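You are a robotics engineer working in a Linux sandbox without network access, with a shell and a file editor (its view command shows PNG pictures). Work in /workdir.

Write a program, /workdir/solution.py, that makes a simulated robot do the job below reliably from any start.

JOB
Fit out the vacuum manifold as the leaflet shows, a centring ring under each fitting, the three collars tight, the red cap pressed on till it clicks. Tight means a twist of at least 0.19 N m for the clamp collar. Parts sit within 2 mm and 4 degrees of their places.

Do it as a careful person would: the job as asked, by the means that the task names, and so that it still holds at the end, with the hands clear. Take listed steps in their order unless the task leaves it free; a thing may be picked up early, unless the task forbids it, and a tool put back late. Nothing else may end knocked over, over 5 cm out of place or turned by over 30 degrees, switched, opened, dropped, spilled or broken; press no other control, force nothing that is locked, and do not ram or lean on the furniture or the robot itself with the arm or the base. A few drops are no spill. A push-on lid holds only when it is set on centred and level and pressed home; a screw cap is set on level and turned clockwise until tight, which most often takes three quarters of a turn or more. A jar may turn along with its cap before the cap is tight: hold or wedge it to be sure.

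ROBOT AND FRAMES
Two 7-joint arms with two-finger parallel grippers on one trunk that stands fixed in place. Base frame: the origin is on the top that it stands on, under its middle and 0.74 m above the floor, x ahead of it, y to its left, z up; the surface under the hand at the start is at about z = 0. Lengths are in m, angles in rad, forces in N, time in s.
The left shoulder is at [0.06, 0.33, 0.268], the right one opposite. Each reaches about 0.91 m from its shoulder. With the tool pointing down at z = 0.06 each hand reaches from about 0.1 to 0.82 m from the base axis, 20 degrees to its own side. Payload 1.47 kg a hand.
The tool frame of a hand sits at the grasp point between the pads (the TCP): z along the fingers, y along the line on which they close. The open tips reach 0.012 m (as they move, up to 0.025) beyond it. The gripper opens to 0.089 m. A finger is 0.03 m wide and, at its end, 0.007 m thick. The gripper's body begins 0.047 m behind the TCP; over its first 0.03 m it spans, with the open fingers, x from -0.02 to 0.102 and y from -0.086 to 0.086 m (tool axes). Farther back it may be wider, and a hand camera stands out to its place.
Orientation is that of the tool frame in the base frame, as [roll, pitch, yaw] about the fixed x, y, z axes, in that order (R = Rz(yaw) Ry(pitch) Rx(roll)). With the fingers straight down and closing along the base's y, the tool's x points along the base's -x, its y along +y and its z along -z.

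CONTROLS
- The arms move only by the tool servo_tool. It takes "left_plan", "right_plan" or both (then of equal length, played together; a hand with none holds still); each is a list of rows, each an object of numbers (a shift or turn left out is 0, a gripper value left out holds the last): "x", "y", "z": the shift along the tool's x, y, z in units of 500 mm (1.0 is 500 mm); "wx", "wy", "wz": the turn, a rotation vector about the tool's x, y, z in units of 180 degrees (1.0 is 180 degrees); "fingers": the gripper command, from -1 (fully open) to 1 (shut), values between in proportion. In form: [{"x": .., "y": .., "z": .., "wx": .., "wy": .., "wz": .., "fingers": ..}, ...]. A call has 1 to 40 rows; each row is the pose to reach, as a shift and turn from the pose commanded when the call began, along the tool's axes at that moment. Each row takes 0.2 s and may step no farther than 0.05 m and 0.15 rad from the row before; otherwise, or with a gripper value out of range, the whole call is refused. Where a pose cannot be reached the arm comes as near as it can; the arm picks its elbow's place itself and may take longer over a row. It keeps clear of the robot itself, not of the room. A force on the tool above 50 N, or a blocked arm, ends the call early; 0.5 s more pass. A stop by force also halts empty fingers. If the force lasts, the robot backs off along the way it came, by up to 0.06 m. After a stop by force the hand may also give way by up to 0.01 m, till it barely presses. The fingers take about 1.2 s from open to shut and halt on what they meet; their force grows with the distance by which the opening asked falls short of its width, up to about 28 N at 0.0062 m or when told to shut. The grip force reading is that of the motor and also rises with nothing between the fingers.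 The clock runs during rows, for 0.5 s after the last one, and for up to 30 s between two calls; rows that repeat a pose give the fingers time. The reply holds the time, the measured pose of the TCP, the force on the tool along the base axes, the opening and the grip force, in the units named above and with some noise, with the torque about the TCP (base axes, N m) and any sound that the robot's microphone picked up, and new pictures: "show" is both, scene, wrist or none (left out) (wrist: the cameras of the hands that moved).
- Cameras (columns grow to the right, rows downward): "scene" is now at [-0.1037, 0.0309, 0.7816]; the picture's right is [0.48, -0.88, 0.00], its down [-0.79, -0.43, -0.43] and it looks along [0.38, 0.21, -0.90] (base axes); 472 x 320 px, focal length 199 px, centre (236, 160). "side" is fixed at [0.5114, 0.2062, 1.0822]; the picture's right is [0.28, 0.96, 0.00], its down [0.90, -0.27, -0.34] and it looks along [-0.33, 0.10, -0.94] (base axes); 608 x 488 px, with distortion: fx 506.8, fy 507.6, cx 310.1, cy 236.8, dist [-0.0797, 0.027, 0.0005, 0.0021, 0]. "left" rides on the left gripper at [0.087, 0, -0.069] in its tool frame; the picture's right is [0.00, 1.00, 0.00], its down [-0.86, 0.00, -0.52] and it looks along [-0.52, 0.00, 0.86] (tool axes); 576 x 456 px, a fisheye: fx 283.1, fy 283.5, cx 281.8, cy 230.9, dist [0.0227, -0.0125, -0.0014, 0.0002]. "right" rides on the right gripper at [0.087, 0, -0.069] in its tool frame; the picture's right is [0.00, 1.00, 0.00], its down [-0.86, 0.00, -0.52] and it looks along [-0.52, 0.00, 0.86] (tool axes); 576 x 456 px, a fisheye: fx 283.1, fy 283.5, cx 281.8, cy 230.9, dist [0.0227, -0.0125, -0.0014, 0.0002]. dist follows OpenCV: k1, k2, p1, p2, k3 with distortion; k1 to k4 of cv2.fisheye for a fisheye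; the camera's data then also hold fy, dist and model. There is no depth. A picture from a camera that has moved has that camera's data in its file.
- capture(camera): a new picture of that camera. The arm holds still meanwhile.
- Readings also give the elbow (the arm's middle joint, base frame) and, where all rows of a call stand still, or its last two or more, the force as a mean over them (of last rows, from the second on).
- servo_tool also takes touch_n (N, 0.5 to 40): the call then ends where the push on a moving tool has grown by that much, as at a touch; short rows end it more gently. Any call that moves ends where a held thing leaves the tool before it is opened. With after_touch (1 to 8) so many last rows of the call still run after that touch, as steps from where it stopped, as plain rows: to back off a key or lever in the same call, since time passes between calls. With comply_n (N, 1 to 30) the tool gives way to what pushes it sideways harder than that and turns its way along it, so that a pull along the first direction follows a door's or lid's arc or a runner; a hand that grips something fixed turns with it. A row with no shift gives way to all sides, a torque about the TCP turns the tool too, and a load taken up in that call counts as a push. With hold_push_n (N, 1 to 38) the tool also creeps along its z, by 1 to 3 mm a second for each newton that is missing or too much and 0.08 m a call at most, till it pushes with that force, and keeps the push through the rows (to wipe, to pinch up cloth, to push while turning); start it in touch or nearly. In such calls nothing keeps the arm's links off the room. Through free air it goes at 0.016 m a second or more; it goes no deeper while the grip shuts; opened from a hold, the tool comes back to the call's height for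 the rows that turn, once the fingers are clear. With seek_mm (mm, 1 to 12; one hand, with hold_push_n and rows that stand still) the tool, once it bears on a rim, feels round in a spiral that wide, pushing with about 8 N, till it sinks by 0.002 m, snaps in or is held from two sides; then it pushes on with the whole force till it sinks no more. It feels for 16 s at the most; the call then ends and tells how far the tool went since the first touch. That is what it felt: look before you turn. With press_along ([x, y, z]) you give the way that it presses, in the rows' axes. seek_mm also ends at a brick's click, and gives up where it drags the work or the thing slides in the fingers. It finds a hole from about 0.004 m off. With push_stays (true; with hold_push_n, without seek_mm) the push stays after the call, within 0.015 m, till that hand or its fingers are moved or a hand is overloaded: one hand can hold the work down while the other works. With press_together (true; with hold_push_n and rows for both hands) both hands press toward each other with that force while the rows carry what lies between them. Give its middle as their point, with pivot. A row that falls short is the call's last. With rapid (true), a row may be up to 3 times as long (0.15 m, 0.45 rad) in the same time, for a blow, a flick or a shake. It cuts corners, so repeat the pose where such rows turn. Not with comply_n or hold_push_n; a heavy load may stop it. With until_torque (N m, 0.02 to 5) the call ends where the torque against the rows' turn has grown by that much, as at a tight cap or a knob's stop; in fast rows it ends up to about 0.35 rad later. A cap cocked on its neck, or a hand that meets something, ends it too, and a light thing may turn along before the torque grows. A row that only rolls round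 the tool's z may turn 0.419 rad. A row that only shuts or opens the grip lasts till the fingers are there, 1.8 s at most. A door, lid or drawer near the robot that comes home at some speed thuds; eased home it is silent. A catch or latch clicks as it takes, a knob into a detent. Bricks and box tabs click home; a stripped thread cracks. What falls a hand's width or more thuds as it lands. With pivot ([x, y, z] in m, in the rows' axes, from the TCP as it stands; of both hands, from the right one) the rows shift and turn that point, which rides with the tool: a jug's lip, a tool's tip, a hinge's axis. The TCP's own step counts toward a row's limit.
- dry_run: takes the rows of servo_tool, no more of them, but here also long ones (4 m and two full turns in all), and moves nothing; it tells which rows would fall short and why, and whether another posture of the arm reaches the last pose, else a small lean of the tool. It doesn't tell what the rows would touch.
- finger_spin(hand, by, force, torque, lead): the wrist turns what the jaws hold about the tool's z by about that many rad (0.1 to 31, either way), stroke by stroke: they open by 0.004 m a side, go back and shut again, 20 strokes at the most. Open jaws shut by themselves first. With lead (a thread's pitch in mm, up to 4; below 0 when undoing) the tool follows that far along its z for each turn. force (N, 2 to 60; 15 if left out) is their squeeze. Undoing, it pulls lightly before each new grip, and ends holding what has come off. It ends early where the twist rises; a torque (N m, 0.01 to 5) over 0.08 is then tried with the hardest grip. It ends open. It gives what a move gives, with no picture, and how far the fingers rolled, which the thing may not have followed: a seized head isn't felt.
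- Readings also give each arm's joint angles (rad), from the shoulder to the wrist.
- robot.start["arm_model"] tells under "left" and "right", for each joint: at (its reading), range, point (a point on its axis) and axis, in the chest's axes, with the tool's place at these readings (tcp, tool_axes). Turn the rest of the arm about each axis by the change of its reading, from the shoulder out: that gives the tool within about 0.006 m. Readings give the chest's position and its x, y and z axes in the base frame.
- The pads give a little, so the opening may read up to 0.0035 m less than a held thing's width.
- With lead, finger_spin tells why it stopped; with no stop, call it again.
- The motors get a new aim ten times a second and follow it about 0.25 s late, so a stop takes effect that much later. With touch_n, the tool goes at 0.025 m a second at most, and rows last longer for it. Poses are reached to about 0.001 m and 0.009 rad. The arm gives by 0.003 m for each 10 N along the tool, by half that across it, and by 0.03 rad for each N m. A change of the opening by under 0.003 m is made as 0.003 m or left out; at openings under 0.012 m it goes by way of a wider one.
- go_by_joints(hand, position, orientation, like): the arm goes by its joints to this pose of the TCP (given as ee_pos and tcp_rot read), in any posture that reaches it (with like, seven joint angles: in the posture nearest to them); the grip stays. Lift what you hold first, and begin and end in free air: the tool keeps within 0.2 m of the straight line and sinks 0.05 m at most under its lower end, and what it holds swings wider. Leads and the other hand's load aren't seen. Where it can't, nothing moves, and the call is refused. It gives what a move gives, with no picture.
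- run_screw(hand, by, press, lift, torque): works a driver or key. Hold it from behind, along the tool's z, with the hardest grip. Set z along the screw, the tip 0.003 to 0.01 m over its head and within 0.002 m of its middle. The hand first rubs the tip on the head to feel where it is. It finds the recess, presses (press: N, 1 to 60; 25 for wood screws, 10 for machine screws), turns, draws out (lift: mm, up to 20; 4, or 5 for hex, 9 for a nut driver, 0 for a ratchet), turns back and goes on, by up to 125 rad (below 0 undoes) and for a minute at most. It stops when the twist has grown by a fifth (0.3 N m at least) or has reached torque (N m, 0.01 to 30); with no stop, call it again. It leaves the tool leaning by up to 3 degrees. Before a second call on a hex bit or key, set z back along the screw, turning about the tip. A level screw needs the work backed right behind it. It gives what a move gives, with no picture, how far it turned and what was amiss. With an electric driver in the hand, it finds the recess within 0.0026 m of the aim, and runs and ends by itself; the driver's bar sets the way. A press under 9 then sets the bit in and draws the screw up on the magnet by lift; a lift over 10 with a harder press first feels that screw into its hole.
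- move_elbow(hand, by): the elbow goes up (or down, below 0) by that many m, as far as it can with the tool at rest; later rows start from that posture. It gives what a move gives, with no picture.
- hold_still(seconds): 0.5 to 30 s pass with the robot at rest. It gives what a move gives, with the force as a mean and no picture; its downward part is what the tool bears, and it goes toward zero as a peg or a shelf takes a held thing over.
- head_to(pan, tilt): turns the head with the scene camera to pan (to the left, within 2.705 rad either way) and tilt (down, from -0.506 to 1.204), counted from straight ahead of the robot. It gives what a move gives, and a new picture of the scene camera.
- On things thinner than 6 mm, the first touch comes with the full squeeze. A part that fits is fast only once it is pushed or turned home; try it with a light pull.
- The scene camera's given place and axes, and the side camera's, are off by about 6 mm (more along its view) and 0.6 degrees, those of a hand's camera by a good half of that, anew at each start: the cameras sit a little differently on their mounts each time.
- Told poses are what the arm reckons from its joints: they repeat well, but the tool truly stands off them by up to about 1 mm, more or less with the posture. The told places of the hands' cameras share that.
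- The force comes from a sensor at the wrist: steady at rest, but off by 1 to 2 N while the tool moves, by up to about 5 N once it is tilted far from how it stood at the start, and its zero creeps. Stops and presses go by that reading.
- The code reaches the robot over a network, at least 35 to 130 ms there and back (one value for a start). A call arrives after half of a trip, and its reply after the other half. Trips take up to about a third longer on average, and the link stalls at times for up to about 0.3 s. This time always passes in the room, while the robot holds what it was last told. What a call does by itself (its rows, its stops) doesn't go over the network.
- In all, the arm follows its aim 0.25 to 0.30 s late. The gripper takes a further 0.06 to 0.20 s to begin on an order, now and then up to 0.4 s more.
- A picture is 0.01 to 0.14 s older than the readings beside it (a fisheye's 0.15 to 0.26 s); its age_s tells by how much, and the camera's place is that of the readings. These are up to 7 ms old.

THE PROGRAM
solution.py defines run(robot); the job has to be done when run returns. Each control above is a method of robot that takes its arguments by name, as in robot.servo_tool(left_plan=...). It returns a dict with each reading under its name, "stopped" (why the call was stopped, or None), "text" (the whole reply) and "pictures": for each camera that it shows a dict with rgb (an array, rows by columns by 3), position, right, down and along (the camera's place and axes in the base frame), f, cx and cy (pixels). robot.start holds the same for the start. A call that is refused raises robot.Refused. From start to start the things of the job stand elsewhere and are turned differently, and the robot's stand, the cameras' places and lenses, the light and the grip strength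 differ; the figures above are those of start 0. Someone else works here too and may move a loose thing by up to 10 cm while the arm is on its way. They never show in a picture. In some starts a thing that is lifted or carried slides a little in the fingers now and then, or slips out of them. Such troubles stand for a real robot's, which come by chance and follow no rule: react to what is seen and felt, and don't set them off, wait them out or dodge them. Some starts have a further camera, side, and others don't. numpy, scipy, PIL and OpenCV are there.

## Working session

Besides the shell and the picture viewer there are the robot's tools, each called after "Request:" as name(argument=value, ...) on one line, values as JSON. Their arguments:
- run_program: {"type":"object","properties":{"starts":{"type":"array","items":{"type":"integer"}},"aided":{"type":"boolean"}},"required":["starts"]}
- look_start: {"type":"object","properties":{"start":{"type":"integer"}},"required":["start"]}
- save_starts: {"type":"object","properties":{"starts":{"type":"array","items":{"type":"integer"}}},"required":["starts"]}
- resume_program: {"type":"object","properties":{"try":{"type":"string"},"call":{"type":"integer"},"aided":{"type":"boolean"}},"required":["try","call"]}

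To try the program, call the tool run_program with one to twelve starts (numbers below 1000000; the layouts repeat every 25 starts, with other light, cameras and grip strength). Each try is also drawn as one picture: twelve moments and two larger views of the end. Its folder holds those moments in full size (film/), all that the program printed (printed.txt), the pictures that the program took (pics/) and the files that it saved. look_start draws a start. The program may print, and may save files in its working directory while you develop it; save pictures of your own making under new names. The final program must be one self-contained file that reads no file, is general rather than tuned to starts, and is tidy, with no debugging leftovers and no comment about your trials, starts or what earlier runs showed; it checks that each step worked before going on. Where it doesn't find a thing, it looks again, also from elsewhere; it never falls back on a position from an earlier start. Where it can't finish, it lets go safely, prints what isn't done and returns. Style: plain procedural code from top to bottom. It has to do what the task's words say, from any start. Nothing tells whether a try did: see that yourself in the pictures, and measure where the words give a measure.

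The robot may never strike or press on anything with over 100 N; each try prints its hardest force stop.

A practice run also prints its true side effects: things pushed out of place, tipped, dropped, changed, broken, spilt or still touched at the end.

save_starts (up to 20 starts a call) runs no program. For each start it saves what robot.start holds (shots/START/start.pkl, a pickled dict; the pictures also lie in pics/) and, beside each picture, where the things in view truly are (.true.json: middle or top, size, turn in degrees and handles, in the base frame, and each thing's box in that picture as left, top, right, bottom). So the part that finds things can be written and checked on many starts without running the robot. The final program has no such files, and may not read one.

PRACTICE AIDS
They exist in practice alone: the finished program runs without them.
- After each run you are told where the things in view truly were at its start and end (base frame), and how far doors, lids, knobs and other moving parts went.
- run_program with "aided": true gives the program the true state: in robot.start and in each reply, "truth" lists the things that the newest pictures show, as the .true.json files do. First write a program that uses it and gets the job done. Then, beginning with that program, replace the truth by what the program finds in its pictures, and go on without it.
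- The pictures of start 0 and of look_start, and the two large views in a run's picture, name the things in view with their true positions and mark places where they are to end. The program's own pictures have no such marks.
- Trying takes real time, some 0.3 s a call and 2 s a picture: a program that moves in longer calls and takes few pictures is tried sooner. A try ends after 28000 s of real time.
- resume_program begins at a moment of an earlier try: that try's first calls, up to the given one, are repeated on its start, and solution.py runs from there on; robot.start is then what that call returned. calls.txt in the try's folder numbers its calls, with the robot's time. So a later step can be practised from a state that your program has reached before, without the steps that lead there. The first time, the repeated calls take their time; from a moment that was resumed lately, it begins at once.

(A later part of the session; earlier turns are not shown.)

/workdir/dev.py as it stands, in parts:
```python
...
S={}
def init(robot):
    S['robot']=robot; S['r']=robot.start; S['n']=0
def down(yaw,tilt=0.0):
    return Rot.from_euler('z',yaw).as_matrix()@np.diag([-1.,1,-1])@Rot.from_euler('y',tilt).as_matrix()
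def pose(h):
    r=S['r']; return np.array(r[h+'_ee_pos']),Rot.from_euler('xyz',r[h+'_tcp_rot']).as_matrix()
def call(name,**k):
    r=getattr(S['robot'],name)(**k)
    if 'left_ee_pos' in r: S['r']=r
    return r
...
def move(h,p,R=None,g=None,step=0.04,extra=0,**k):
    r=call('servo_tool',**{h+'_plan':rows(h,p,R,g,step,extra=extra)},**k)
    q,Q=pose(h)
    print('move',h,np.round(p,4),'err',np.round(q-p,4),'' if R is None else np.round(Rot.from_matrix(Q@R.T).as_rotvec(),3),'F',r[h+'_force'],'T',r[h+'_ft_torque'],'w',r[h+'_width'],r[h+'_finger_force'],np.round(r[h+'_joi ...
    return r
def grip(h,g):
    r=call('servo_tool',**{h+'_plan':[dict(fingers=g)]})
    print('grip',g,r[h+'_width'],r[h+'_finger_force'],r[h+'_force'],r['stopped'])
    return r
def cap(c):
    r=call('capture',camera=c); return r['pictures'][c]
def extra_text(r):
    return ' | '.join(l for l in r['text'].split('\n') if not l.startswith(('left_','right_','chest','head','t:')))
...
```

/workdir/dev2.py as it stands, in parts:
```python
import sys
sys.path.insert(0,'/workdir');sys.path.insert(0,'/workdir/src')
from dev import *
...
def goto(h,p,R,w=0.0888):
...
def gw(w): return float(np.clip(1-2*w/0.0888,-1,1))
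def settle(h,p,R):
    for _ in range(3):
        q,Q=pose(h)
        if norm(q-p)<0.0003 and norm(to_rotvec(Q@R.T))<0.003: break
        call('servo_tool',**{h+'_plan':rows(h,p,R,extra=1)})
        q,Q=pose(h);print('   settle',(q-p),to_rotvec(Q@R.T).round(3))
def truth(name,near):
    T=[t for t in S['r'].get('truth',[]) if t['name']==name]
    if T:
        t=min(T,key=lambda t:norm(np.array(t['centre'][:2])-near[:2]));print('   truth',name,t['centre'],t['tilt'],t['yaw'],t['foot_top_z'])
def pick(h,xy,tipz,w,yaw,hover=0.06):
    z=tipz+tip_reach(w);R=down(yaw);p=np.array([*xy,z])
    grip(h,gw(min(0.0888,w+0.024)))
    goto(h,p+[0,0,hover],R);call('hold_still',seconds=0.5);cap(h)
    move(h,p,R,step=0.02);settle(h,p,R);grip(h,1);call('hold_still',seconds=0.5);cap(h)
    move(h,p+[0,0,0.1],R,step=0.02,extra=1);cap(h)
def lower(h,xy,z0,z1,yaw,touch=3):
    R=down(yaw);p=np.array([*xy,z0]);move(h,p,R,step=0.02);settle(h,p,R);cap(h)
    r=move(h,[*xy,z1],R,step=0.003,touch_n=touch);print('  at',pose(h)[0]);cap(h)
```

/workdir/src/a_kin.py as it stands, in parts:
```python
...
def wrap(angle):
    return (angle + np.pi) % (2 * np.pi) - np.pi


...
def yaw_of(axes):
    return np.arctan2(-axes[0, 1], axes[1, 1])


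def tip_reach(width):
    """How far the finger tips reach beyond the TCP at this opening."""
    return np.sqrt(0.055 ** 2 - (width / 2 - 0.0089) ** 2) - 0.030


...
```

Request:
resume_program(try="runs/008_start8", call=223, aided=true)

```text
start 8: the program ran to its end; ended at 342 s after 16 calls; force stops 0; side effects: none; picture: runs/009_start8/film.png
truly, at the start (base frame, m): centring ring middle [0.49, 0.436, 0.021], turned -140.0 degrees; gauge head middle [0.529, 0.56, 0.035], turned -156.0 degrees; centring ring middle [0.436, 0.391, 0.021], turned -140.0 degrees; vent valve middle [0.232, 0.348, 0.028], turned -115.0 degrees; centring ring middle [0.382, 0.346, 0.021], turned -140.0 degrees; hose nozzle middle [0.478, 0.198, 0.027], turned -158.0 degrees; clamp collar middle [0.289, -0.146, 0.011], turned 128.0 degrees; clamp collar middle [0.215, -0.097, 0.011], turned 42.0 degrees; clamp collar middle [0.371, 0.15, 0.011], turned 24.0 degrees; dust cap middle [0.262, 0.04, 0.012], turned 64.0 degrees; leaflet middle [0.614, -0.029, 0.133], turned -134.0 degrees; ring stand middle [0.436, 0.391, 0.011], turned -140.0 degrees
truly, at the end (base frame, m): gauge head middle [0.313, 0.238, 0.113], turned -156.0 degrees; centring ring middle [0.25, 0.174, 0.076], turned -135.0 degrees; vent valve middle [0.25, 0.175, 0.106], turned -115.0 degrees; centring ring middle [0.313, 0.238, 0.076], turned -135.0 degrees; hose nozzle middle [0.186, 0.111, 0.105], turned -160.0 degrees; clamp collar middle [0.289, -0.146, 0.011], turned 128.0 degrees; clamp collar middle [0.215, -0.097, 0.011], turned 42.0 degrees; clamp collar middle [0.186, 0.111, 0.078], turned 30.0 degrees; dust cap middle [0.262, 0.04, 0.012], turned 64.0 degrees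; ring stand middle [0.436, 0.391, 0.011], turned -140.0 degrees; leaflet middle [0.614, -0.029, 0.133], turned -134.0 degrees
grip -0.4414414414414414 0.0637 0.1 [0.2, -0.3, -0.3] None
move left [0.1866 0.1111 0.104 ] err [ 0.0004 -0.0002  0.0004] [ 0.    -0.005 -0.002] F [0.2, 0.1, -0.5] T [-0.01, 0.02, -0.01] w 0.0637 0.1 [0.64, -0.64, 0.48, 2.94, 0.38, 0.82, 1.55] None
spin 259.2 [0.1857 0.1104 0.1028] yaw 0.92 F [-0.4, -0.4, 0.1] T [0.07, -0.06, -0.01] 0.0667 0.0 q7 -1.138 fingers rolled: 3.002 | strokes: 2
   truth clamp collar [0.186, 0.111, 0.08] 0 -105.0 [0.069, 0.091]
spin 277.1 [0.1861 0.1109 0.1022] yaw 0.01 F [0.2, 0.0, -0.2] T [0.01, 0.03, -0.01] 0.0667 0.0 q7 -1.803 fingers rolled: 3.002 | strokes: 3
   truth clamp collar [0.186, 0.111, 0.079] 0 82.0 [0.068, 0.09]
spin 291.7 [0.1855 0.1109 0.1023] yaw 0.32 F [-0.1, -0.2, -0.1] T [0.04, -0.01, 0.0] 0.0667 0.1 q7 -1.557 fingers rolled: 0.541 | strokes: 2 | stopped: the twist at the wrist rose to the torque asked for
   truth clamp collar [0.186, 0.111, 0.078] 0 34.0 [0.067, 0.089]
spin 304.5 [0.1857 0.111  0.1024] yaw 0.28 F [0.3, 0.0, -0.2] T [0.01, 0.05, 0.0] 0.0656 0.1 q7 -1.588 fingers rolled: 0.017 | strokes: 2 | stopped: the twist at the wrist rose to the torque asked for
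   truth clamp collar [0.186, 0.111, 0.078] 0 31.0 [0.067, 0.089]
spin 317.1 [0.1858 0.111  0.1024] yaw 0.27 F [0.0, -0.2, 0.1] T [0.04, 0.0, 0.0] 0.0656 0.0 q7 -1.599 fingers rolled: 0.017 | strokes: 2 | stopped: the twist at the wrist rose to the torque asked for
   truth clamp collar [0.186, 0.111, 0.078] 0 30.0 [0.067, 0.089]
spin 329.5 [0.1862 0.1112 0.1023] yaw 0.27 F [0.0, 0.1, 0.0] T [-0.01, 0.01, 0.0] 0.0656 0.1 q7 -1.607 fingers rolled: 0.017 | strokes: 2 | stopped: the twist at the wrist rose to the torque asked for
   truth clamp collar [0.186, 0.111, 0.078] 0 30.0 [0.067, 0.089]
spin 342.1 [0.1862 0.1112 0.1022] yaw 0.27 F [0.1, -0.1, 0.1] T [0.02, 0.02, -0.01] 0.0656 0.1 q7 -1.616 fingers rolled: 0.017 | strokes: 2 | stopped: the twist at the wrist rose to the torque asked for
   truth clamp collar [0.186, 0.111, 0.078] 0 30.0 [0.067, 0.089]
```

```bash
cd /workdir; cat > solution.py <<'E'
import sys,os
sys.path.insert(0,'/workdir')
from dev2 import *
def show(h,r,tag=''):
    import re
    p,R=pose(h);print(tag,r['t'],p,'yaw %.3f'%yaw_of(R),'F',r[h+'_force'],'T',r[h+'_ft_torque'],r[h+'_width'],r[h+'_finger_force'],re.sub(r'\w+ joints allow[^|]*','',extra_text(r))[:110])
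def tr(h,name,xy):
    r=call('capture',camera=h);S['r']['truth']=r['truth'];truth(name,xy)
def run(robot):
    init(robot);S['top']=0.13
    P=np.array([[0.3140,0.2385],[0.2503,0.1749],[0.1866,0.1111]])
    h='left';yaw=-2.36
    # cap
    pick(h,np.array((0.262,0.04))+[0.001,0],0.006,0.021,yaw,0.15)
    z=0.006+tip_reach(0.021);k=2
    move(h,[0.263,0.04,z+0.18],down(yaw))
    goto(h,[*P[k],z+0.18],down(yaw));cap(h)
    lower(h,P[k],z+0.14,z+0.105,yaw)
    p,R=pose(h)
    for i in range(12):
        r=call('servo_tool',left_plan=[dict(z=0.002/0.5)]*3);show(h,r,'press')
        if r['left_force'][2]>25 or 'click' in r['text']:break
    tr(h,'dust cap',P[k])
    grip(h,gw(0.04));move(h,[*P[k],0.2],down(yaw));tr(h,'dust cap',P[k])
    goto(h,[0.3,0.45,0.25],down(0))
    h='right';yaw=0.8;k=0;P=np.array([[0.3127,0.2383],[0.2487,0.1746]])
    pick(h,np.array((0.289,-0.146)),0.015,0.054,0,0.1)
    z=0.015+tip_reach(0.054)
    move(h,[0.289,-0.146,z+0.2],down(0))
    goto(h,[*P[k],z+0.2],down(yaw));cap(h)
    lower(h,P[k],z+0.155,z+0.11,yaw)
    r=move(h,[*P[k],z+0.066],down(yaw),step=0.003,touch_n=4);show(h,r,'touch');tr(h,'gauge head',P[k]);truth('clamp collar',P[k])
    zt=pose(h)[0][2];turned=0
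    for s in range(14):
        a=yaw_of(pose(h)[1])
        r=call('servo_tool',right_plan=[dict(wz=0.2*j/np.pi,z=0.2*j*0.00037/0.5) for j in range(1,11)],until_torque=0.12);show(h,r,'turn')
        turned+=wrap(a-yaw_of(pose(h)[1]));print(turned)
        if r['stopped']:break
        grip(h,gw(0.062))
        r=move(h,[*P[k],max(zt-turned*0.00037,0.1035)],down(yaw));show(h,r,'back')
        r=grip(h,1)
    tr(h,'clamp collar',P[k])
    for i in range(14):
        r=call('servo_tool',right_plan=[dict(wz=0.03/np.pi)]*3);show(h,r,'step')
        if abs(r['right_ft_torque'][2])>0.7: break
    tr(h,'clamp collar',P[k]);truth('gauge head',P[k])
    grip(h,gw(0.062));move(h,[*P[k],0.22],None);tr(h,'clamp collar',P[k])
E
```

```text
(no output)
```

```bash
cd /workdir; tail -1 runs/009_start8/calls.txt; sed -i "s/    # cap/    move(h,[*P[2],0.2],None)/" solution.py
```

```text
239 342.3 s capture
```

Request:
resume_program(try="runs/009_start8", call=239, aided=true)

```text
start 8: the program ran to its end; ended at 536 s after 122 calls; force stops 0; side effects: none; picture: runs/010_start8/film.png
truly, at the start (base frame, m): centring ring middle [0.49, 0.436, 0.021], turned -140.0 degrees; gauge head middle [0.529, 0.56, 0.035], turned -156.0 degrees; centring ring middle [0.436, 0.391, 0.021], turned -140.0 degrees; vent valve middle [0.232, 0.348, 0.028], turned -115.0 degrees; centring ring middle [0.382, 0.346, 0.021], turned -140.0 degrees; hose nozzle middle [0.478, 0.198, 0.027], turned -158.0 degrees; clamp collar middle [0.289, -0.146, 0.011], turned 128.0 degrees; clamp collar middle [0.215, -0.097, 0.011], turned 42.0 degrees; clamp collar middle [0.371, 0.15, 0.011], turned 24.0 degrees; dust cap middle [0.262, 0.04, 0.012], turned 64.0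 degrees; leaflet middle [0.614, -0.029, 0.133], turned -134.0 degrees; ring stand middle [0.436, 0.391, 0.011], turned -140.0 degrees
truly, at the end (base frame, m): gauge head middle [0.313, 0.238, 0.113], turned -156.0 degrees; vent valve middle [0.25, 0.175, 0.106], turned -115.0 degrees; hose nozzle middle [0.186, 0.11, 0.105], turned -160.0 degrees; clamp collar middle [0.313, 0.238, 0.078], turned -176.0 degrees; clamp collar middle [0.215, -0.097, 0.011], turned 42.0 degrees; clamp collar middle [0.186, 0.111, 0.078], turned 30.0 degrees; dust cap middle [0.187, 0.11, 0.127], turned 74.0 degrees; ring stand middle [0.436, 0.391, 0.011], turned -140.0 degrees; leaflet middle [0.614, -0.029, 0.133], turned -134.0 degrees
639639634 0.0621 0.1 [-0.3, 0.2, -0.1] None
move right [0.3127 0.2383 0.1036] err [-0.0004 -0.0007 -0.0001] [-0.    -0.005  0.003] F [-0.3, 0.0, -0.2] T [-0.02, -0.04, -0.01] w 0.0621 0.1 [0.83, 0.68, 0.42, 1.51, -0.31, 1.02, -2.61] None
back 512.3 [0.3123 0.2376 0.1035] yaw 0.803 F [-0.3, 0.0, -0.2] T [-0.02, -0.04, -0.01] 0.0621 0.1 
grip 1 0.0537 27.1 [-0.5, 0.2, 0.1] None
turn 515.5 [0.3119 0.2379 0.1032] yaw 0.238 F [-1.2, -0.5, 0.3] T [0.04, -0.06, -0.15] 0.0537 26.6 | stopped in row 5 (right hand): the torque grew by the amount asked; the commanded pose is now the measured o
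18.576716283939454
   truth clamp collar [0.313, 0.238, 0.078] 0 -162.0 [0.067, 0.089]
step 516.9 [0.3118 0.2379 0.1032] yaw 0.217 F [-0.6, 0.3, 0.1] T [-0.06, -0.06, 0.17] 0.0537 27.3 
step 518.2 [0.3118 0.238  0.1032] yaw 0.186 F [-0.4, 0.2, -0.2] T [-0.03, -0.04, 0.18] 0.0537 26.9 
step 519.4 [0.3118 0.238  0.1032] yaw 0.158 F [-0.4, -0.1, 0.0] T [-0.02, -0.07, 0.21] 0.0537 27.3 
step 520.7 [0.3118 0.238  0.1032] yaw 0.129 F [-0.1, 0.0, 0.2] T [-0.02, -0.05, 0.22] 0.0537 26.9 
step 522.0 [0.3118 0.238  0.1032] yaw 0.096 F [-0.1, -0.2, 0.1] T [0.0, -0.06, 0.24] 0.0537 27.2 
step 523.2 [0.3118 0.2381 0.1032] yaw 0.070 F [-0.1, -0.1, 0.2] T [0.0, -0.05, 0.27] 0.0537 26.7 
step 524.5 [0.3118 0.2381 0.1032] yaw 0.041 F [-0.3, 0.4, 0.1] T [-0.07, -0.04, 0.29] 0.0537 27.1 
step 525.7 [0.3118 0.2381 0.1032] yaw 0.007 F [-0.5, 0.5, 0.0] T [-0.05, -0.02, 0.21] 0.0537 26.4 
step 527.0 [0.312  0.2384 0.1032] yaw -0.025 F [-0.4, 0.3, 0.0] T [-0.05, -0.02, 0.14] 0.0532 25.9 
step 528.2 [0.3119 0.2384 0.1032] yaw -0.056 F [-0.8, 0.2, 0.1] T [-0.02, -0.05, 0.08] 0.0532 24.9 
step 529.5 [0.3118 0.2385 0.1033] yaw -0.093 F [-0.6, -0.3, 0.1] T [0.01, -0.03, 0.02] 0.0529 24.2 
step 530.8 [0.3117 0.2385 0.1033] yaw -0.123 F [-0.6, -0.1, 0.1] T [0.0, -0.03, 0.0] 0.0524 24.1 
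step 532.0 [0.3117 0.2386 0.1033] yaw -0.144 F [-2.2, -1.4, 0.7] T [-0.03, -0.02, 0.28] 0.0521 23.3 
step 533.3 [0.3117 0.2386 0.1033] yaw -0.168 F [-0.7, 2.7, -0.2] T [-0.05, -0.03, 0.33] 0.0521 23.6 
   truth clamp collar [0.313, 0.238, 0.078] 0 -175.0 [0.067, 0.089]
   truth gauge head [0.313, 0.238, 0.113] 0 -156.0 [0.078, 0.147]
grip -0.39639639639639634 0.0616 0.0 [-0.4, 0.0, -0.1] None
move right [0.3127 0.2383 0.22  ] err [-0.0007  0.0002  0.0004]  F [-0.4, -0.2, -0.7] T [0.0, -0.04, -0.01] w 0.0616 0.0 [0.94, 0.56, 0.3, 1.32, -0.17, 1.29, -1.71] None
   truth clamp collar [0.313, 0.238, 0.078] 0 -176.0 [0.067, 0.089]
```

```bash
cd /workdir; grep -v '^    q\|^goto\|settle\|^back\|^grip' runs/010*/printed.txt | cut -c1-200 | head -48
```

```text
move left [0.1866 0.1111 0.2   ] err [-0.0001  0.0003  0.0002]  F [0.1, 0.4, 0.7] T [-0.06, 0.01, -0.01] w 0.0656 0.0 [1.36, -0.81, -0.28, 2.76, -0.22, 1.18, -1.62] None
move left [0.263 0.04  0.031] err [-0.0008 -0.0007 -0.0002] [-0.002  0.003  0.   ] F [0.0, 0.3, 0.1] T [-0.04, 0.0, -0.01] w 0.0448 0.0 [0.69, 0.05, 0.27, 2.67, -0.03, 0.42, 1.76] None
move left [0.263 0.04  0.131] err [ 0.0003  0.0003 -0.0003] [ 0.003 -0.    -0.002] F [0.0, -0.3, 0.1] T [0.05, 0.01, -0.01] w 0.0208 28.2 [0.69, -0.25, 0.27, 2.6, 0.09, 0.79, 1.67] None
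move left [0.263 0.04  0.211] err [-0.0003 -0.0002  0.0002] [ 0.003 -0.    -0.002] F [-0.2, 0.3, -0.5] T [-0.04, -0.02, -0.01] w 0.0208 27.7 [0.73, -0.38, 0.21, 2.46, 0.09, 1.06, 1.67] None
move left [0.1866 0.1111 0.171 ] err [ 0.0003 -0.0008  0.0005] [-0.005  0.    -0.002] F [-0.1, -0.2, -0.4] T [0.03, -0.01, 0.0] w 0.0208 27.7 [0.88, -0.75, 0.16, 2.83, 0.13, 1.06, 1.72] None
move left [0.1866 0.1111 0.136 ] err [ 0.0001 -0.0007  0.0114] [-0.004 -0.004  0.004] F [-0.2, -0.1, 0.5] T [0.04, -0.01, 0.0] w 0.0208 27.9 [0.88, -0.71, 0.18, 2.88, 0.14, 0.97, 1.72] stopped in row 
  at [0.1867 0.1104 0.1474]
press 372.2 [0.1868 0.1102 0.1473] yaw -2.356 F [-1.2, 1.7, 4.6] T [0.07, 0.01, 0.0] 0.0208 27.9 
press 373.5 [0.1869 0.1101 0.1473] yaw -2.356 F [-2.1, 2.9, 8.8] T [0.05, 0.08, -0.01] 0.0208 28.1 
press 374.7 [0.187  0.1101 0.1472] yaw -2.356 F [-2.8, 4.4, 13.4] T [0.1, 0.17, -0.01] 0.0208 27.7 
press 376.0 [0.1873 0.1101 0.1472] yaw -2.356 F [-4.1, 5.8, 17.9] T [0.18, 0.13, 0.0] 0.0208 27.8 
press 377.3 [0.1874 0.1098 0.1456] yaw -2.356 F [-4.7, 6.4, 19.4] T [0.2, 0.2, 0.0] 0.0208 27.6 
press 378.5 [0.1873 0.1099 0.1437] yaw -2.356 F [-5.3, 6.9, 19.2] T [0.15, 0.15, 0.0] 0.0208 27.3 
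press 379.8 [0.187  0.1097 0.1415] yaw -2.356 F [-5.3, 6.7, 18.9] T [0.17, 0.17, 0.0] 0.0208 28.0 
press 381.0 [0.1868 0.1095 0.1395] yaw -2.356 F [-5.6, 6.8, 19.5] T [0.16, 0.12, 0.0] 0.0208 28.1 
press 382.3 [0.1867 0.1092 0.1377] yaw -2.356 F [-5.3, 6.4, 19.0] T [0.15, 0.14, 0.0] 0.0208 28.1 
press 383.5 [0.1867 0.1092 0.1366] yaw -2.356 F [-6.1, 8.3, 21.7] T [0.13, 0.16, 0.0] 0.0208 27.8 
press 384.8 [0.1868 0.1093 0.1337] yaw -2.356 F [-6.4, 8.7, 21.7] T [0.13, 0.14, 0.0] 0.0205 28.2 
press 386.1 [0.187  0.1094 0.1323] yaw -2.358 F [-8.8, 5.5, 21.6] T [0.13, 0.15, 0.0] 0.0205 28.1 
   truth dust cap [0.187, 0.11, 0.127] 0 74.0 [0.115, 0.138]
move left [0.1866 0.1111 0.2   ] err [ 0.0001  0.0008 -0.0092] [ 0.    -0.003  0.003] F [0.3, 0.0, 0.4] T [0.01, 0.05, -0.01] w 0.0405 0.1 [0.86, -0.78, 0.18, 2.78, 0.13, 1.13, 1.71] None
   truth dust cap [0.187, 0.11, 0.127] 0 74.0 [0.115, 0.138]
move right [ 0.289  -0.146   0.0369] err [ 0.0002  0.     -0.0005] [0.002 0.003 0.002] F [-0.3, 0.1, 0.4] T [-0.02, -0.03, 0.0] w 0.078 0.0 [0.71, -0.15, -0.04, 2.87, -0.0, 0.42, -2.47] None
move right [ 0.289  -0.146   0.1369] err [0.0002 0.     0.0005] [-0.004  0.005  0.002] F [-0.5, 0.0, -0.6] T [-0.01, -0.06, -0.01] w 0.0532 26.7 [0.71, -0.48, -0.03, 2.77, -0.02, 0.86, -2.45] None
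move right [ 0.289  -0.146   0.2369] err [-0.0001 -0.0003 -0.0007] [-0.002  0.002  0.002] F [-0.5, 0.0, -0.5] T [-0.01, -0.06, -0.01] w 0.0532 26.5 [0.71, -0.63, -0.03, 2.57, -0.02, 1.2, -2.45] None
move right [0.3127 0.2383 0.1919] err [ 0.0009 -0.0009  0.0002] [ 0.001 -0.002 -0.   ] F [-0.4, -0.1, -0.2] T [0.01, -0.03, -0.01] w 0.0532 26.9 [0.84, 0.59, 0.44, 1.39, -0.26, 1.22, -2.64] None
move right [0.3127 0.2383 0.1469] err [0.     0.     0.0002] [-0.001 -0.001 -0.   ] F [-0.5, -0.2, -0.7] T [0.03, -0.07, -0.02] w 0.0532 27.0 [0.83, 0.63, 0.43, 1.45, -0.28, 1.12, -2.63] None
  at [0.3127 0.2383 0.1471]
move right [0.3127 0.2383 0.1029] err [ 0.0004 -0.0002  0.0074] [ 0.008  0.001 -0.002] F [-0.2, 0.1, 0.2] T [-0.05, -0.04, -0.03] w 0.0524 24.5 [0.83, 0.67, 0.43, 1.51, -0.3, 1.03, -2.62] stopped in r
touch 422.5 [0.3131 0.2381 0.1103] yaw 0.798 F [-0.2, 0.1, 0.2] T [-0.05, -0.04, -0.03] 0.0524 24.5 | stopped in row 14 (right hand): the force on the tool changed by as much as was asked; the command
   truth gauge head [0.313, 0.238, 0.113] 0 -156.0 [0.078, 0.147]
   truth clamp collar [0.313, 0.238, 0.084] 0 179.0 [0.073, 0.095]
turn 425.7 [0.3129 0.2381 0.1094] yaw -1.194 F [-0.6, -0.3, 0.0] T [-0.01, -0.08, -0.02] 0.0524 24.5 
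1.9912214560954942
move right [0.3127 0.2383 0.1096] err [0.0001 0.0002 0.0003] [0.003 0.003 0.002] F [-0.3, 0.1, -0.2] T [-0.02, -0.03, -0.02] w 0.0616 0.0 [0.82, 0.68, 0.44, 1.5, -0.31, 1.03, -2.61] None
turn 436.6 [0.3129 0.2383 0.1091] yaw -1.206 F [-0.6, -0.1, -0.1] T [0.01, -0.06, 0.0] 0.0532 27.0 
3.99640994858283
move right [0.3127 0.2383 0.1088] err [ 0.0002  0.0005 -0.0001] [0.004 0.001 0.002] F [-0.4, 0.2, 0.2] T [-0.02, -0.04, -0.01] w 0.0624 0.0 [0.82, 0.68, 0.44, 1.5, -0.32, 1.03, -2.61] None
turn 446.2 [0.3127 0.2382 0.108 ] yaw -1.201 F [1.9, -1.0, 0.4] T [-0.04, -0.03, 0.02] 0.0537 27.2 
5.996598441070166
move right [0.3127 0.2383 0.1081] err [ 0.0008 -0.0003  0.    ] [ 0.002  0.005 -0.   ] F [-0.3, -0.2, -0.1] T [0.03, -0.04, -0.02] w 0.0621 0.0 [0.81, 0.68, 0.45, 1.5, -0.32, 1.04, -2.61] None
turn 456.7 [0.3127 0.2386 0.1084] yaw -1.200 F [-0.1, 0.5, 0.9] T [0.02, -0.01, -0.02] 0.054 27.8 
7.995782562943224
move right [0.3127 0.2383 0.1073] err [-0.0004  0.0003  0.0001] [0.005 0.003 0.007] F [-0.1, 0.2, -0.1] T [-0.01, -0.01, -0.02] w 0.0621 0.1 [0.82, 0.68, 0.43, 1.5, -0.31, 1.03, -2.62] None
turn 467.0 [0.3129 0.2384 0.1067] yaw -1.199 F [0.0, 0.3, -0.4] T [-0.01, -0.01, 0.03] 0.0537 27.2 
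9.996986203949621
move right [0.3127 0.2383 0.1066] err [-0.0005 -0.0005 -0.0004] [-0.001 -0.001  0.002] F [-0.4, -0.2, -0.1] T [0.0, -0.04, -0.01] w 0.0621 0.1 [0.82, 0.68, 0.44, 1.5, -0.32, 1.03, -2.6] None
turn 478.1 [0.3128 0.2383 0.1057] yaw -1.203 F [1.7, 1.9, 0.0] T [-0.03, -0.02, 0.03] 0.0524 26.2 
```

```bash
cd /workdir && ls && ls runs && cat src/a_kin.py
```

```text
__pycache__
cam.py
cleft8.npy
cr8.npy
cright8.npy
dev.py
dev2.py
k0.py
k1.py
k2.py
k3.py
kin.py
lay.py
m1.py
m2.py
m3.py
mont.py
pics
ports8.npy
ports8left.npy
ports8right.npy
runs
shots
solution.py
src
start0
v
003_start8
004_start8
005_start8
006_start8
007_start8
008_start8
009_start8
010_start8
"""Fit out the vacuum manifold: rings, fittings, collars and the red cap."""
import itertools
import re

import cv2
import numpy as np
from scipy import ndimage
from scipy.optimize import least_squares
from scipy.spatial.transform import Rotation

# ---------------------------------------------------------------- the robot

HANDS = ("left", "right")
OTHER = {"left": "right", "right": "left"}
SHOULDER = {"left": np.array([0.06, 0.33, 0.268]), "right": np.array([0.06, -0.33, 0.268])}
SIGN = {"left": np.array([-1.0, 1, -1, 1, -1, 1, -1]), "right": np.ones(7)}
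LINKS = np.array([[0, 0, 0], [0, 0, 0], [0, 0, 0.293], [0.0525, 0, 0],
                  [-0.0775, 0, 0.3425], [0, 0, 0], [-0.076, 0, 0.097]])
FLANGE_TO_TCP = 0.1498
LOW = np.array([-3.054, -2.024, -3.054, -0.052, -3.054, -1.658, -3.054])
HIGH = np.array([3.054, 2.059, 3.054, 3.159, 3.054, 3.106, 3.054])
FLIP = np.diag([-1.0, -1.0, 1.0])
UP = np.array([0.0, 0.0, 1.0])
FULL_WIDTH = 0.0888
CAMERA_AT = np.array([0.087, 0.0, -0.069])

# Capsules (frame, from, to, radius) of the right arm; frame 7 is the tool's. The left mirrors it.
ARM_CAPSULES = [
    (0, (0, -0.02, 0), (0, 0.07, 0), 0.052),
    (1, (0, 0.075, 0), (0, 0.075, 0.11), 0.048), (1, (0, 0.04, 0.11), (0, -0.02, 0.11), 0.05),
    (1, (0, 0, 0.16), (0, 0, 0.2), 0.046),
    (2, (0, 0, -0.05), (0.0525, 0, 0), 0.05), (2, (0.0525, 0.015, 0), (0.0525, -0.07, 0), 0.048),
    (3, (-0.04, -0.07, 0.03), (-0.0775, -0.07, 0.06), 0.046), (3, (-0.0775, 0, 0.05), (-0.0775, 0, 0.19), 0.047),
    (4, (0, -0.03, -0.115), (0, -0.06, -0.08), 0.036), (4, (0, -0.06, -0.04), (0, -0.06, 0), 0.04),
    (5, (0, 0, 0), (-0.076, 0, -0.01), 0.044), (5, (-0.076, 0, 0.025), (-0.076, 0, 0.07), 0.042),
    (7, (0, 0, -0.145), (0, 0, -0.115), 0.04), (7, (0, -0.025, -0.08), (0, 0.025, -0.08), 0.031),
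    (7, (0.04, 0, -0.088), (0.065, 0, -0.08), 0.012), (7, (0.087, 0, -0.074), (0.087, 0, -0.074), 0.023),
    (7, (-0.04, -0.012, -0.125), (-0.04, 0.012, -0.125), 0.02),
    (7, (-0.035, -0.012, -0.095), (-0.035, 0.012, -0.095), 0.018)]
# Balls of one finger: x, y beyond the pad, height over the tip, radius.
FINGER_BALLS = np.array([
    [-0.011, 0.0035, 0.004, 0.0045], [0, 0.0035, 0.004, 0.0045], [0.011, 0.0035, 0.004, 0.0045],
    [-0.009, 0.005, 0.015, 0.007], [0.009, 0.005, 0.015, 0.007],
    [-0.007, 0.008, 0.029, 0.009], [0.007, 0.008, 0.029, 0.009],
    [0, 0.016, 0.045, 0.016], [0, 0.025, 0.063, 0.017]])
# Capsules (from, to, radius) of the camera mast.
MAST = [((0.03, 0, 0.13), (-0.08, 0, 0.13), 0.032), ((0, 0, 0.04), (0, 0, 0.1), 0.04),
        ((-0.02, 0, 0.15), (-0.11, 0, 0.78), 0.022), ((-0.1, 0, 0.78), (-0.1, 0, 0.8), 0.09)]


def unit(v):
    return v / (np.linalg.norm(v, axis=-1, keepdims=True) + 1e-12)


def norm(v):
    return np.linalg.norm(v, axis=-1)


def dot(a, b):
    return (a * b).sum(-1)


def wrap(angle):
    return (angle + np.pi) % (2 * np.pi) - np.pi


def rot_z(angle):
    angle = np.asarray(angle, float)
    c, s, o = np.cos(angle), np.sin(angle), np.zeros_like(angle)
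    return np.stack([c, -s, o, s, c, o, o, o, o + 1], -1).reshape(angle.shape + (3, 3))


def rot_y(angle):
    angle = np.asarray(angle, float)
    c, s, o = np.cos(angle), np.sin(angle), np.zeros_like(angle)
    return np.stack([c, o, s, o, o + 1, o, -s, o, c], -1).reshape(angle.shape + (3, 3))


def from_rotvec(vector):
    return Rotation.from_rotvec(vector).as_matrix()


def to_rotvec(matrix):
    return Rotation.from_matrix(matrix).as_rotvec()


def pointing_down(yaw, lean=0.0):
    """Tool axes with the camera looking towards yaw; a lean above 0 swings the wrist away from the camera."""
    return rot_z(yaw) @ np.diag([-1.0, 1.0, -1.0]) @ rot_y(lean)


def yaw_of(axes):
    return np.arctan2(-axes[0, 1], axes[1, 1])


def tip_reach(width):
    """How far the finger tips reach beyond the TCP at this opening."""
    return np.sqrt(0.055 ** 2 - (width / 2 - 0.0089) ** 2) - 0.030


def frames(hand, joints):
    """Place and axes of the seven joints and of the tool."""
    angles = np.asarray(joints, float) * SIGN[hand]
    place = np.broadcast_to(SHOULDER[hand], angles.shape[:-1] + (3,))
    axes = np.broadcast_to(np.eye(3), angles.shape[:-1] + (3, 3))
    out = []
    for j in range(7):
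        place = place + axes @ LINKS[j]
        axes = axes @ (rot_y if j % 2 else rot_z)(angles[..., j])
        out.append((place, axes))
    out.append((place + axes[..., 2] * FLANGE_TO_TCP, axes @ FLIP))
    return out


def postures(hand, place, axes, count=120):
    """Joint angles that reach a tool pose, in closed form for a sweep of the last joint."""
    a7 = np.linspace(-2.9, 2.9, count)
    r6 = axes @ FLIP @ rot_z(-a7)
    wrist = place - axes[:, 2] * FLANGE_TO_TCP - r6 @ LINKS[6] - SHOULDER[hand]
    reach = norm(wrist)
    upper, fore = LINKS[2] + LINKS[3], LINKS[4]
    y6 = r6[:, :, 1]
    flat = wrist - dot(wrist, y6)[:, None] * y6
    found = []
    with np.errstate(invalid="ignore", divide="ignore"):
        a4 = (np.arccos((reach ** 2 - upper @ upper - fore @ fore) / (2 * norm(upper) * norm(fore)))
              + np.arctan2(upper[0], upper[2]) - np.arctan2(fore[0], fore[2]))
        local = upper @ rot_y(a4) + fore
        cosine = (local[:, 2] / norm(flat))[:, None]
        for cone, side in itertools.product((1, -1), (1, -1)):
            z4 = cosine * unit(flat) + cone * np.sqrt(1 - cosine ** 2) * np.cross(y6, unit(flat))
            x4 = (wrist - local[:, 2:] * z4) / local[:, :1]
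            r4 = np.stack([x4, np.cross(z4, x4), z4], -1)
            r3, rest = r4 @ rot_y(-a4), np.swapaxes(r4, 1, 2) @ r6
            found.append(np.stack([
                np.arctan2(side * r3[:, 1, 2], side * r3[:, 0, 2]), side * np.arccos(r3[:, 2, 2]),
                np.arctan2(side * r3[:, 2, 1], -side * r3[:, 2, 0]), a4,
                np.arctan2(-rest[:, 0, 1], rest[:, 1, 1]), np.arctan2(-rest[:, 2, 0], rest[:, 2, 2]), a7], -1))
    joints = np.concatenate(found) * SIGN[hand]
    return joints[((joints > LOW + 0.1) & (joints < HIGH - 0.1)).all(1)]


def follow(hand, joints, place, axes):
    """The postures (steps, arms, 7) that arms pass while their tools go straight to a pose."""
    joints = np.array(joints, float).reshape(-1, 7)
    from_place, from_axes = (np.array(a) for a in frames(hand, joints)[7])
    turn = to_rotvec(axes @ np.swapaxes(from_axes, 1, 2))
    steps = int(max(2, np.ceil(norm(place - from_place).max() / 0.015), np.ceil(norm(turn).max() / 0.12)))
    passed = []
    for share in np.arange(1, steps + 1) / steps:
        aim_place, aim_axes = from_place + share * (place - from_place), from_rotvec(share * turn) @ from_axes
        for _ in range(2):
            chain = frames(hand, joints)
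            spins = np.stack([chain[j][1][:, :, 1 if j % 2 else 2] * SIGN[hand][j] for j in range(7)], 1)
            levers = np.stack([chain[7][0] - chain[j][0] for j in range(7)], 1)
            jac = np.concatenate([np.cross(spins, levers), spins], 2)
            miss = np.concatenate([aim_place - chain[7][0], to_rotvec(aim_axes @ np.swapaxes(chain[7][1], 1, 2))], 1)
            step = jac @ np.linalg.solve(np.swapaxes(jac, 1, 2) @ jac + 1e-4 * np.eye(6), miss[:, :, None])
            joints = joints + np.clip(step[:, :, 0], -0.3, 0.3)
        passed.append(joints)
    passed = np.array(passed)
    lost = (norm(frames(hand, joints)[7][0] - place) > 0.002) | ((passed < LOW + 0.03) | (passed > HIGH - 0.03)).any((0, 2))
    return passed, ~lost


# ---------------------------------------------------------------- clearance

def arm_balls(hand):
    rows = []
    for frame, a, b, radius in ARM_CAPSULES:
        count = int(np.ceil(norm(np.subtract(b, a)) / radius)) + 1
        rows += [(frame, *point, radius) for point in np.linspace(a, b, count)]
    return np.array(rows) * [1, 1, -1 if hand == "left" else 1, 1, 1]


ARM_BALLS = {hand: arm_balls(hand) for hand in HANDS}


def hand_balls(width, load=None):
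    """Balls (x, y, z, radius) of the fingers and of what they hold, in the tool's frame."""
    finger = FINGER_BALLS * [1, 1, -1, 1] + [0, width / 2, tip_reach(width), 0]
    knuckle = np.append((finger[-1, :3] + [0, 0.035, -0.09]) / 2, 0.018)
    side = np.vstack([finger, knuckle])
    return np.vstack([side, side * [1, -1, 1, 1]] + ([] if load is None else [load]))


def body_balls(hand, joints, width, load=None):
    """Centres (postures, balls, 3), radii and frame numbers of a whole arm."""
    extra = hand_balls(width, load)
    balls = np.vstack([ARM_BALLS[hand], np.c_[np.full(len(extra), 7), extra]])
    chain = frames(hand, np.reshape(joints, (-1, 7)))
    link = balls[:, 0].astype(int)
    centres = np.concatenate([chain[j][0][:, None] + balls[link == j, 1:4] @ np.swapaxes(chain[j][1], 1, 2)
                              for j in np.unique(link)], 1)
    return centres, balls[:, 4], link


def gap_to_capsule(points, a, b, radius):
    a, span = np.asarray(a, float), np.subtract(b, a)
    along = np.clip((points - a) @ span / (span @ span + 1e-12), 0, 1)
    return norm(points - a - along[..., None] * span) - radius


def gap_to_post(points, x, y, radius, top):
    out, over = np.hypot(points[..., 0] - x, points[..., 1] - y) - radius, points[..., 2] - top
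    return np.hypot(np.maximum(out, 0), np.maximum(over, 0)) + np.minimum(np.maximum(out, over), 0)


def gap_to_balls(points, centres, radii):
    squares = dot(points, points)[..., None] + dot(centres, centres) - 2 * points @ centres.T
    return (np.sqrt(np.maximum(squares, 0)) - radii).min(-1)


def gap_to_things(points, room):
    """Distance to the things on the table, less the berth that each is given."""
    gap = np.full(points.shape[:-1], 1.0)
    for post in room["posts"]:
        gap = np.minimum(gap, gap_to_post(points, *post))
    for capsule in room["capsules"]:
        gap = np.minimum(gap, gap_to_capsule(points, *capsule))
    for planes in room["solids"]:
        gap = np.minimum(gap, (points @ planes[:, :3].T - planes[:, 3]).max(-1))
    return gap


def gap_to_trunk(points):
    gap = np.full(points.shape[:-1], 1.0)
    for capsule in MAST:
        gap = np.minimum(gap, gap_to_capsule(points, *capsule))
    gap = np.minimum(gap, gap_to_post(points, 0, 0, 0.05, 0.04))
    for x, y, _ in SHOULDER.values():
        gap = np.minimum(gap, gap_to_post(points, x, y, 0.048, 0.27))
        gap = np.minimum(gap, gap_to_post(points, x, y, 0.064, 0.012))
        gap = np.minimum(gap, gap_to_post(points, x - 0.07, y, 0.028, 0.05))
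    return gap


def clearance(hand, joints, room, width, load=None):
    """Room left round the arm, and round the hand with its load, for each posture."""
    centres, radii, link = body_balls(hand, joints, width, load)
    outer = link >= 2
    gap = gap_to_things(centres, room) - radii
    gap[:, outer] = np.minimum(gap[:, outer], gap_to_trunk(centres[:, outer]) - radii[outer] - 0.006)
    gap = np.minimum(gap, gap_to_balls(centres, *room["other arm"]) - radii - 0.025)
    far, near = link >= 5, link <= 2
    apart = norm(centres[:, far, None] - centres[:, None, near]) - radii[near]
    gap[:, far] = np.minimum(gap[:, far], apart.min(-1) - radii[far] - 0.008)
    far, near = link == 7, link == 3
    apart = norm(centres[:, far, None] - centres[:, None, near]) - radii[near]
    gap[:, far] = np.minimum(gap[:, far], apart.min(-1) - radii[far])
    bulky = np.arange(len(radii)) < len(ARM_BALLS[hand])
    gap[:, bulky] = np.minimum(gap[:, bulky], centres[:, bulky, 2] - radii[bulky])
    gap[:, ~bulky] = np.minimum(gap[:, ~bulky], 3 * (centres[:, ~bulky, 2] - radii[~bulky]) + 0.012)
    return np.minimum(gap[:, link < 7].min(1) - 0.01, gap[:, link == 7].min(1))


def awkwardness(joints):
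    """How far postures are from elbow up, wrist straight and the joints in mid range."""
    joints = np.asarray(joints)
    edge = np.maximum(0, 0.5 - np.minimum(joints - LOW, HIGH - joints))
    return (0.5 * joints[..., 4] ** 2 + 0.15 * joints[..., 2] ** 2 + 0.03 * joints[..., 0] ** 2
            + 0.02 * joints[..., 6] ** 2 + 3 * (edge ** 2).sum(-1) + 2 * np.maximum(0, 0.6 - joints[..., 5]))


def between(a, b, step=0.04):
    weights = np.array([1, 1, 0.7, 0.7, 0.5, 0.4, 0.2])
    return np.linspace(a, b, int(np.abs((b - a) * weights).max() / step) + 2)


def joint_path(hand, start, goal, room, width, load, seed=0):
    """Postures between which the arm can go straight by its joints, or None."""
    at_ends = clearance(hand, [start, goal], room, width, load)

    def free(a, b):
        way = between(a, b, 0.025)
        needed = np.minimum(0.015, np.minimum(at_ends[0] - 0.003 + 0.05 * norm(way - start),
                                              at_ends[1] - 0.003 + 0.05 * norm(way - goal)))
        return all((clearance(hand, way[k::4], room, width, load) >= needed[k::4]).all()
                   for k in (2, 0, 1, 3) if len(way) > k)

    if free(start, goal):
        return [goal]
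    rng = np.random.default_rng(seed)
    trees = [[(start, None)], [(goal, None)]]
    for attempt in range(1500):
        grown, other = trees[attempt % 2], trees[1 - attempt % 2]
        share = rng.uniform(-0.2, 1.2)
        spread = np.array([0.7, 0.5, 0.5, 0.5, 0.4, 0.5, 1.0]) * min(0.4 + attempt / 200, 2.0)
        sample = np.clip(start + share * (goal - start) + spread * rng.normal(size=7), LOW + 0.12, HIGH - 0.12)
        nearest = min(grown, key=lambda node: norm(node[0] - sample))
        sample = nearest[0] + (sample - nearest[0]) * min(1.0, rng.uniform(0.3, 1.2) / norm(sample - nearest[0]))
        if not free(nearest[0], sample):
            continue
        grown.append((sample, nearest))
        partner = min(other, key=lambda node: norm(node[0] - sample))
        if free(sample, partner[0]):
            halves = []
            for node in (grown[-1], partner)[::-1 if attempt % 2 else 1]:
                halves.append([])
                while node:
                    halves[-1].append(node[0])
                    node = node[1]
            way = halves[0][::-1] + halves[1]
            path, here = [], 0
            while here < len(way) - 1:
                here = next(k for k in range(len(way) - 1, here, -1) if k == here + 1 or free(way[here], way[k]))
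                path.append(way[here])
            return path
    return None
```

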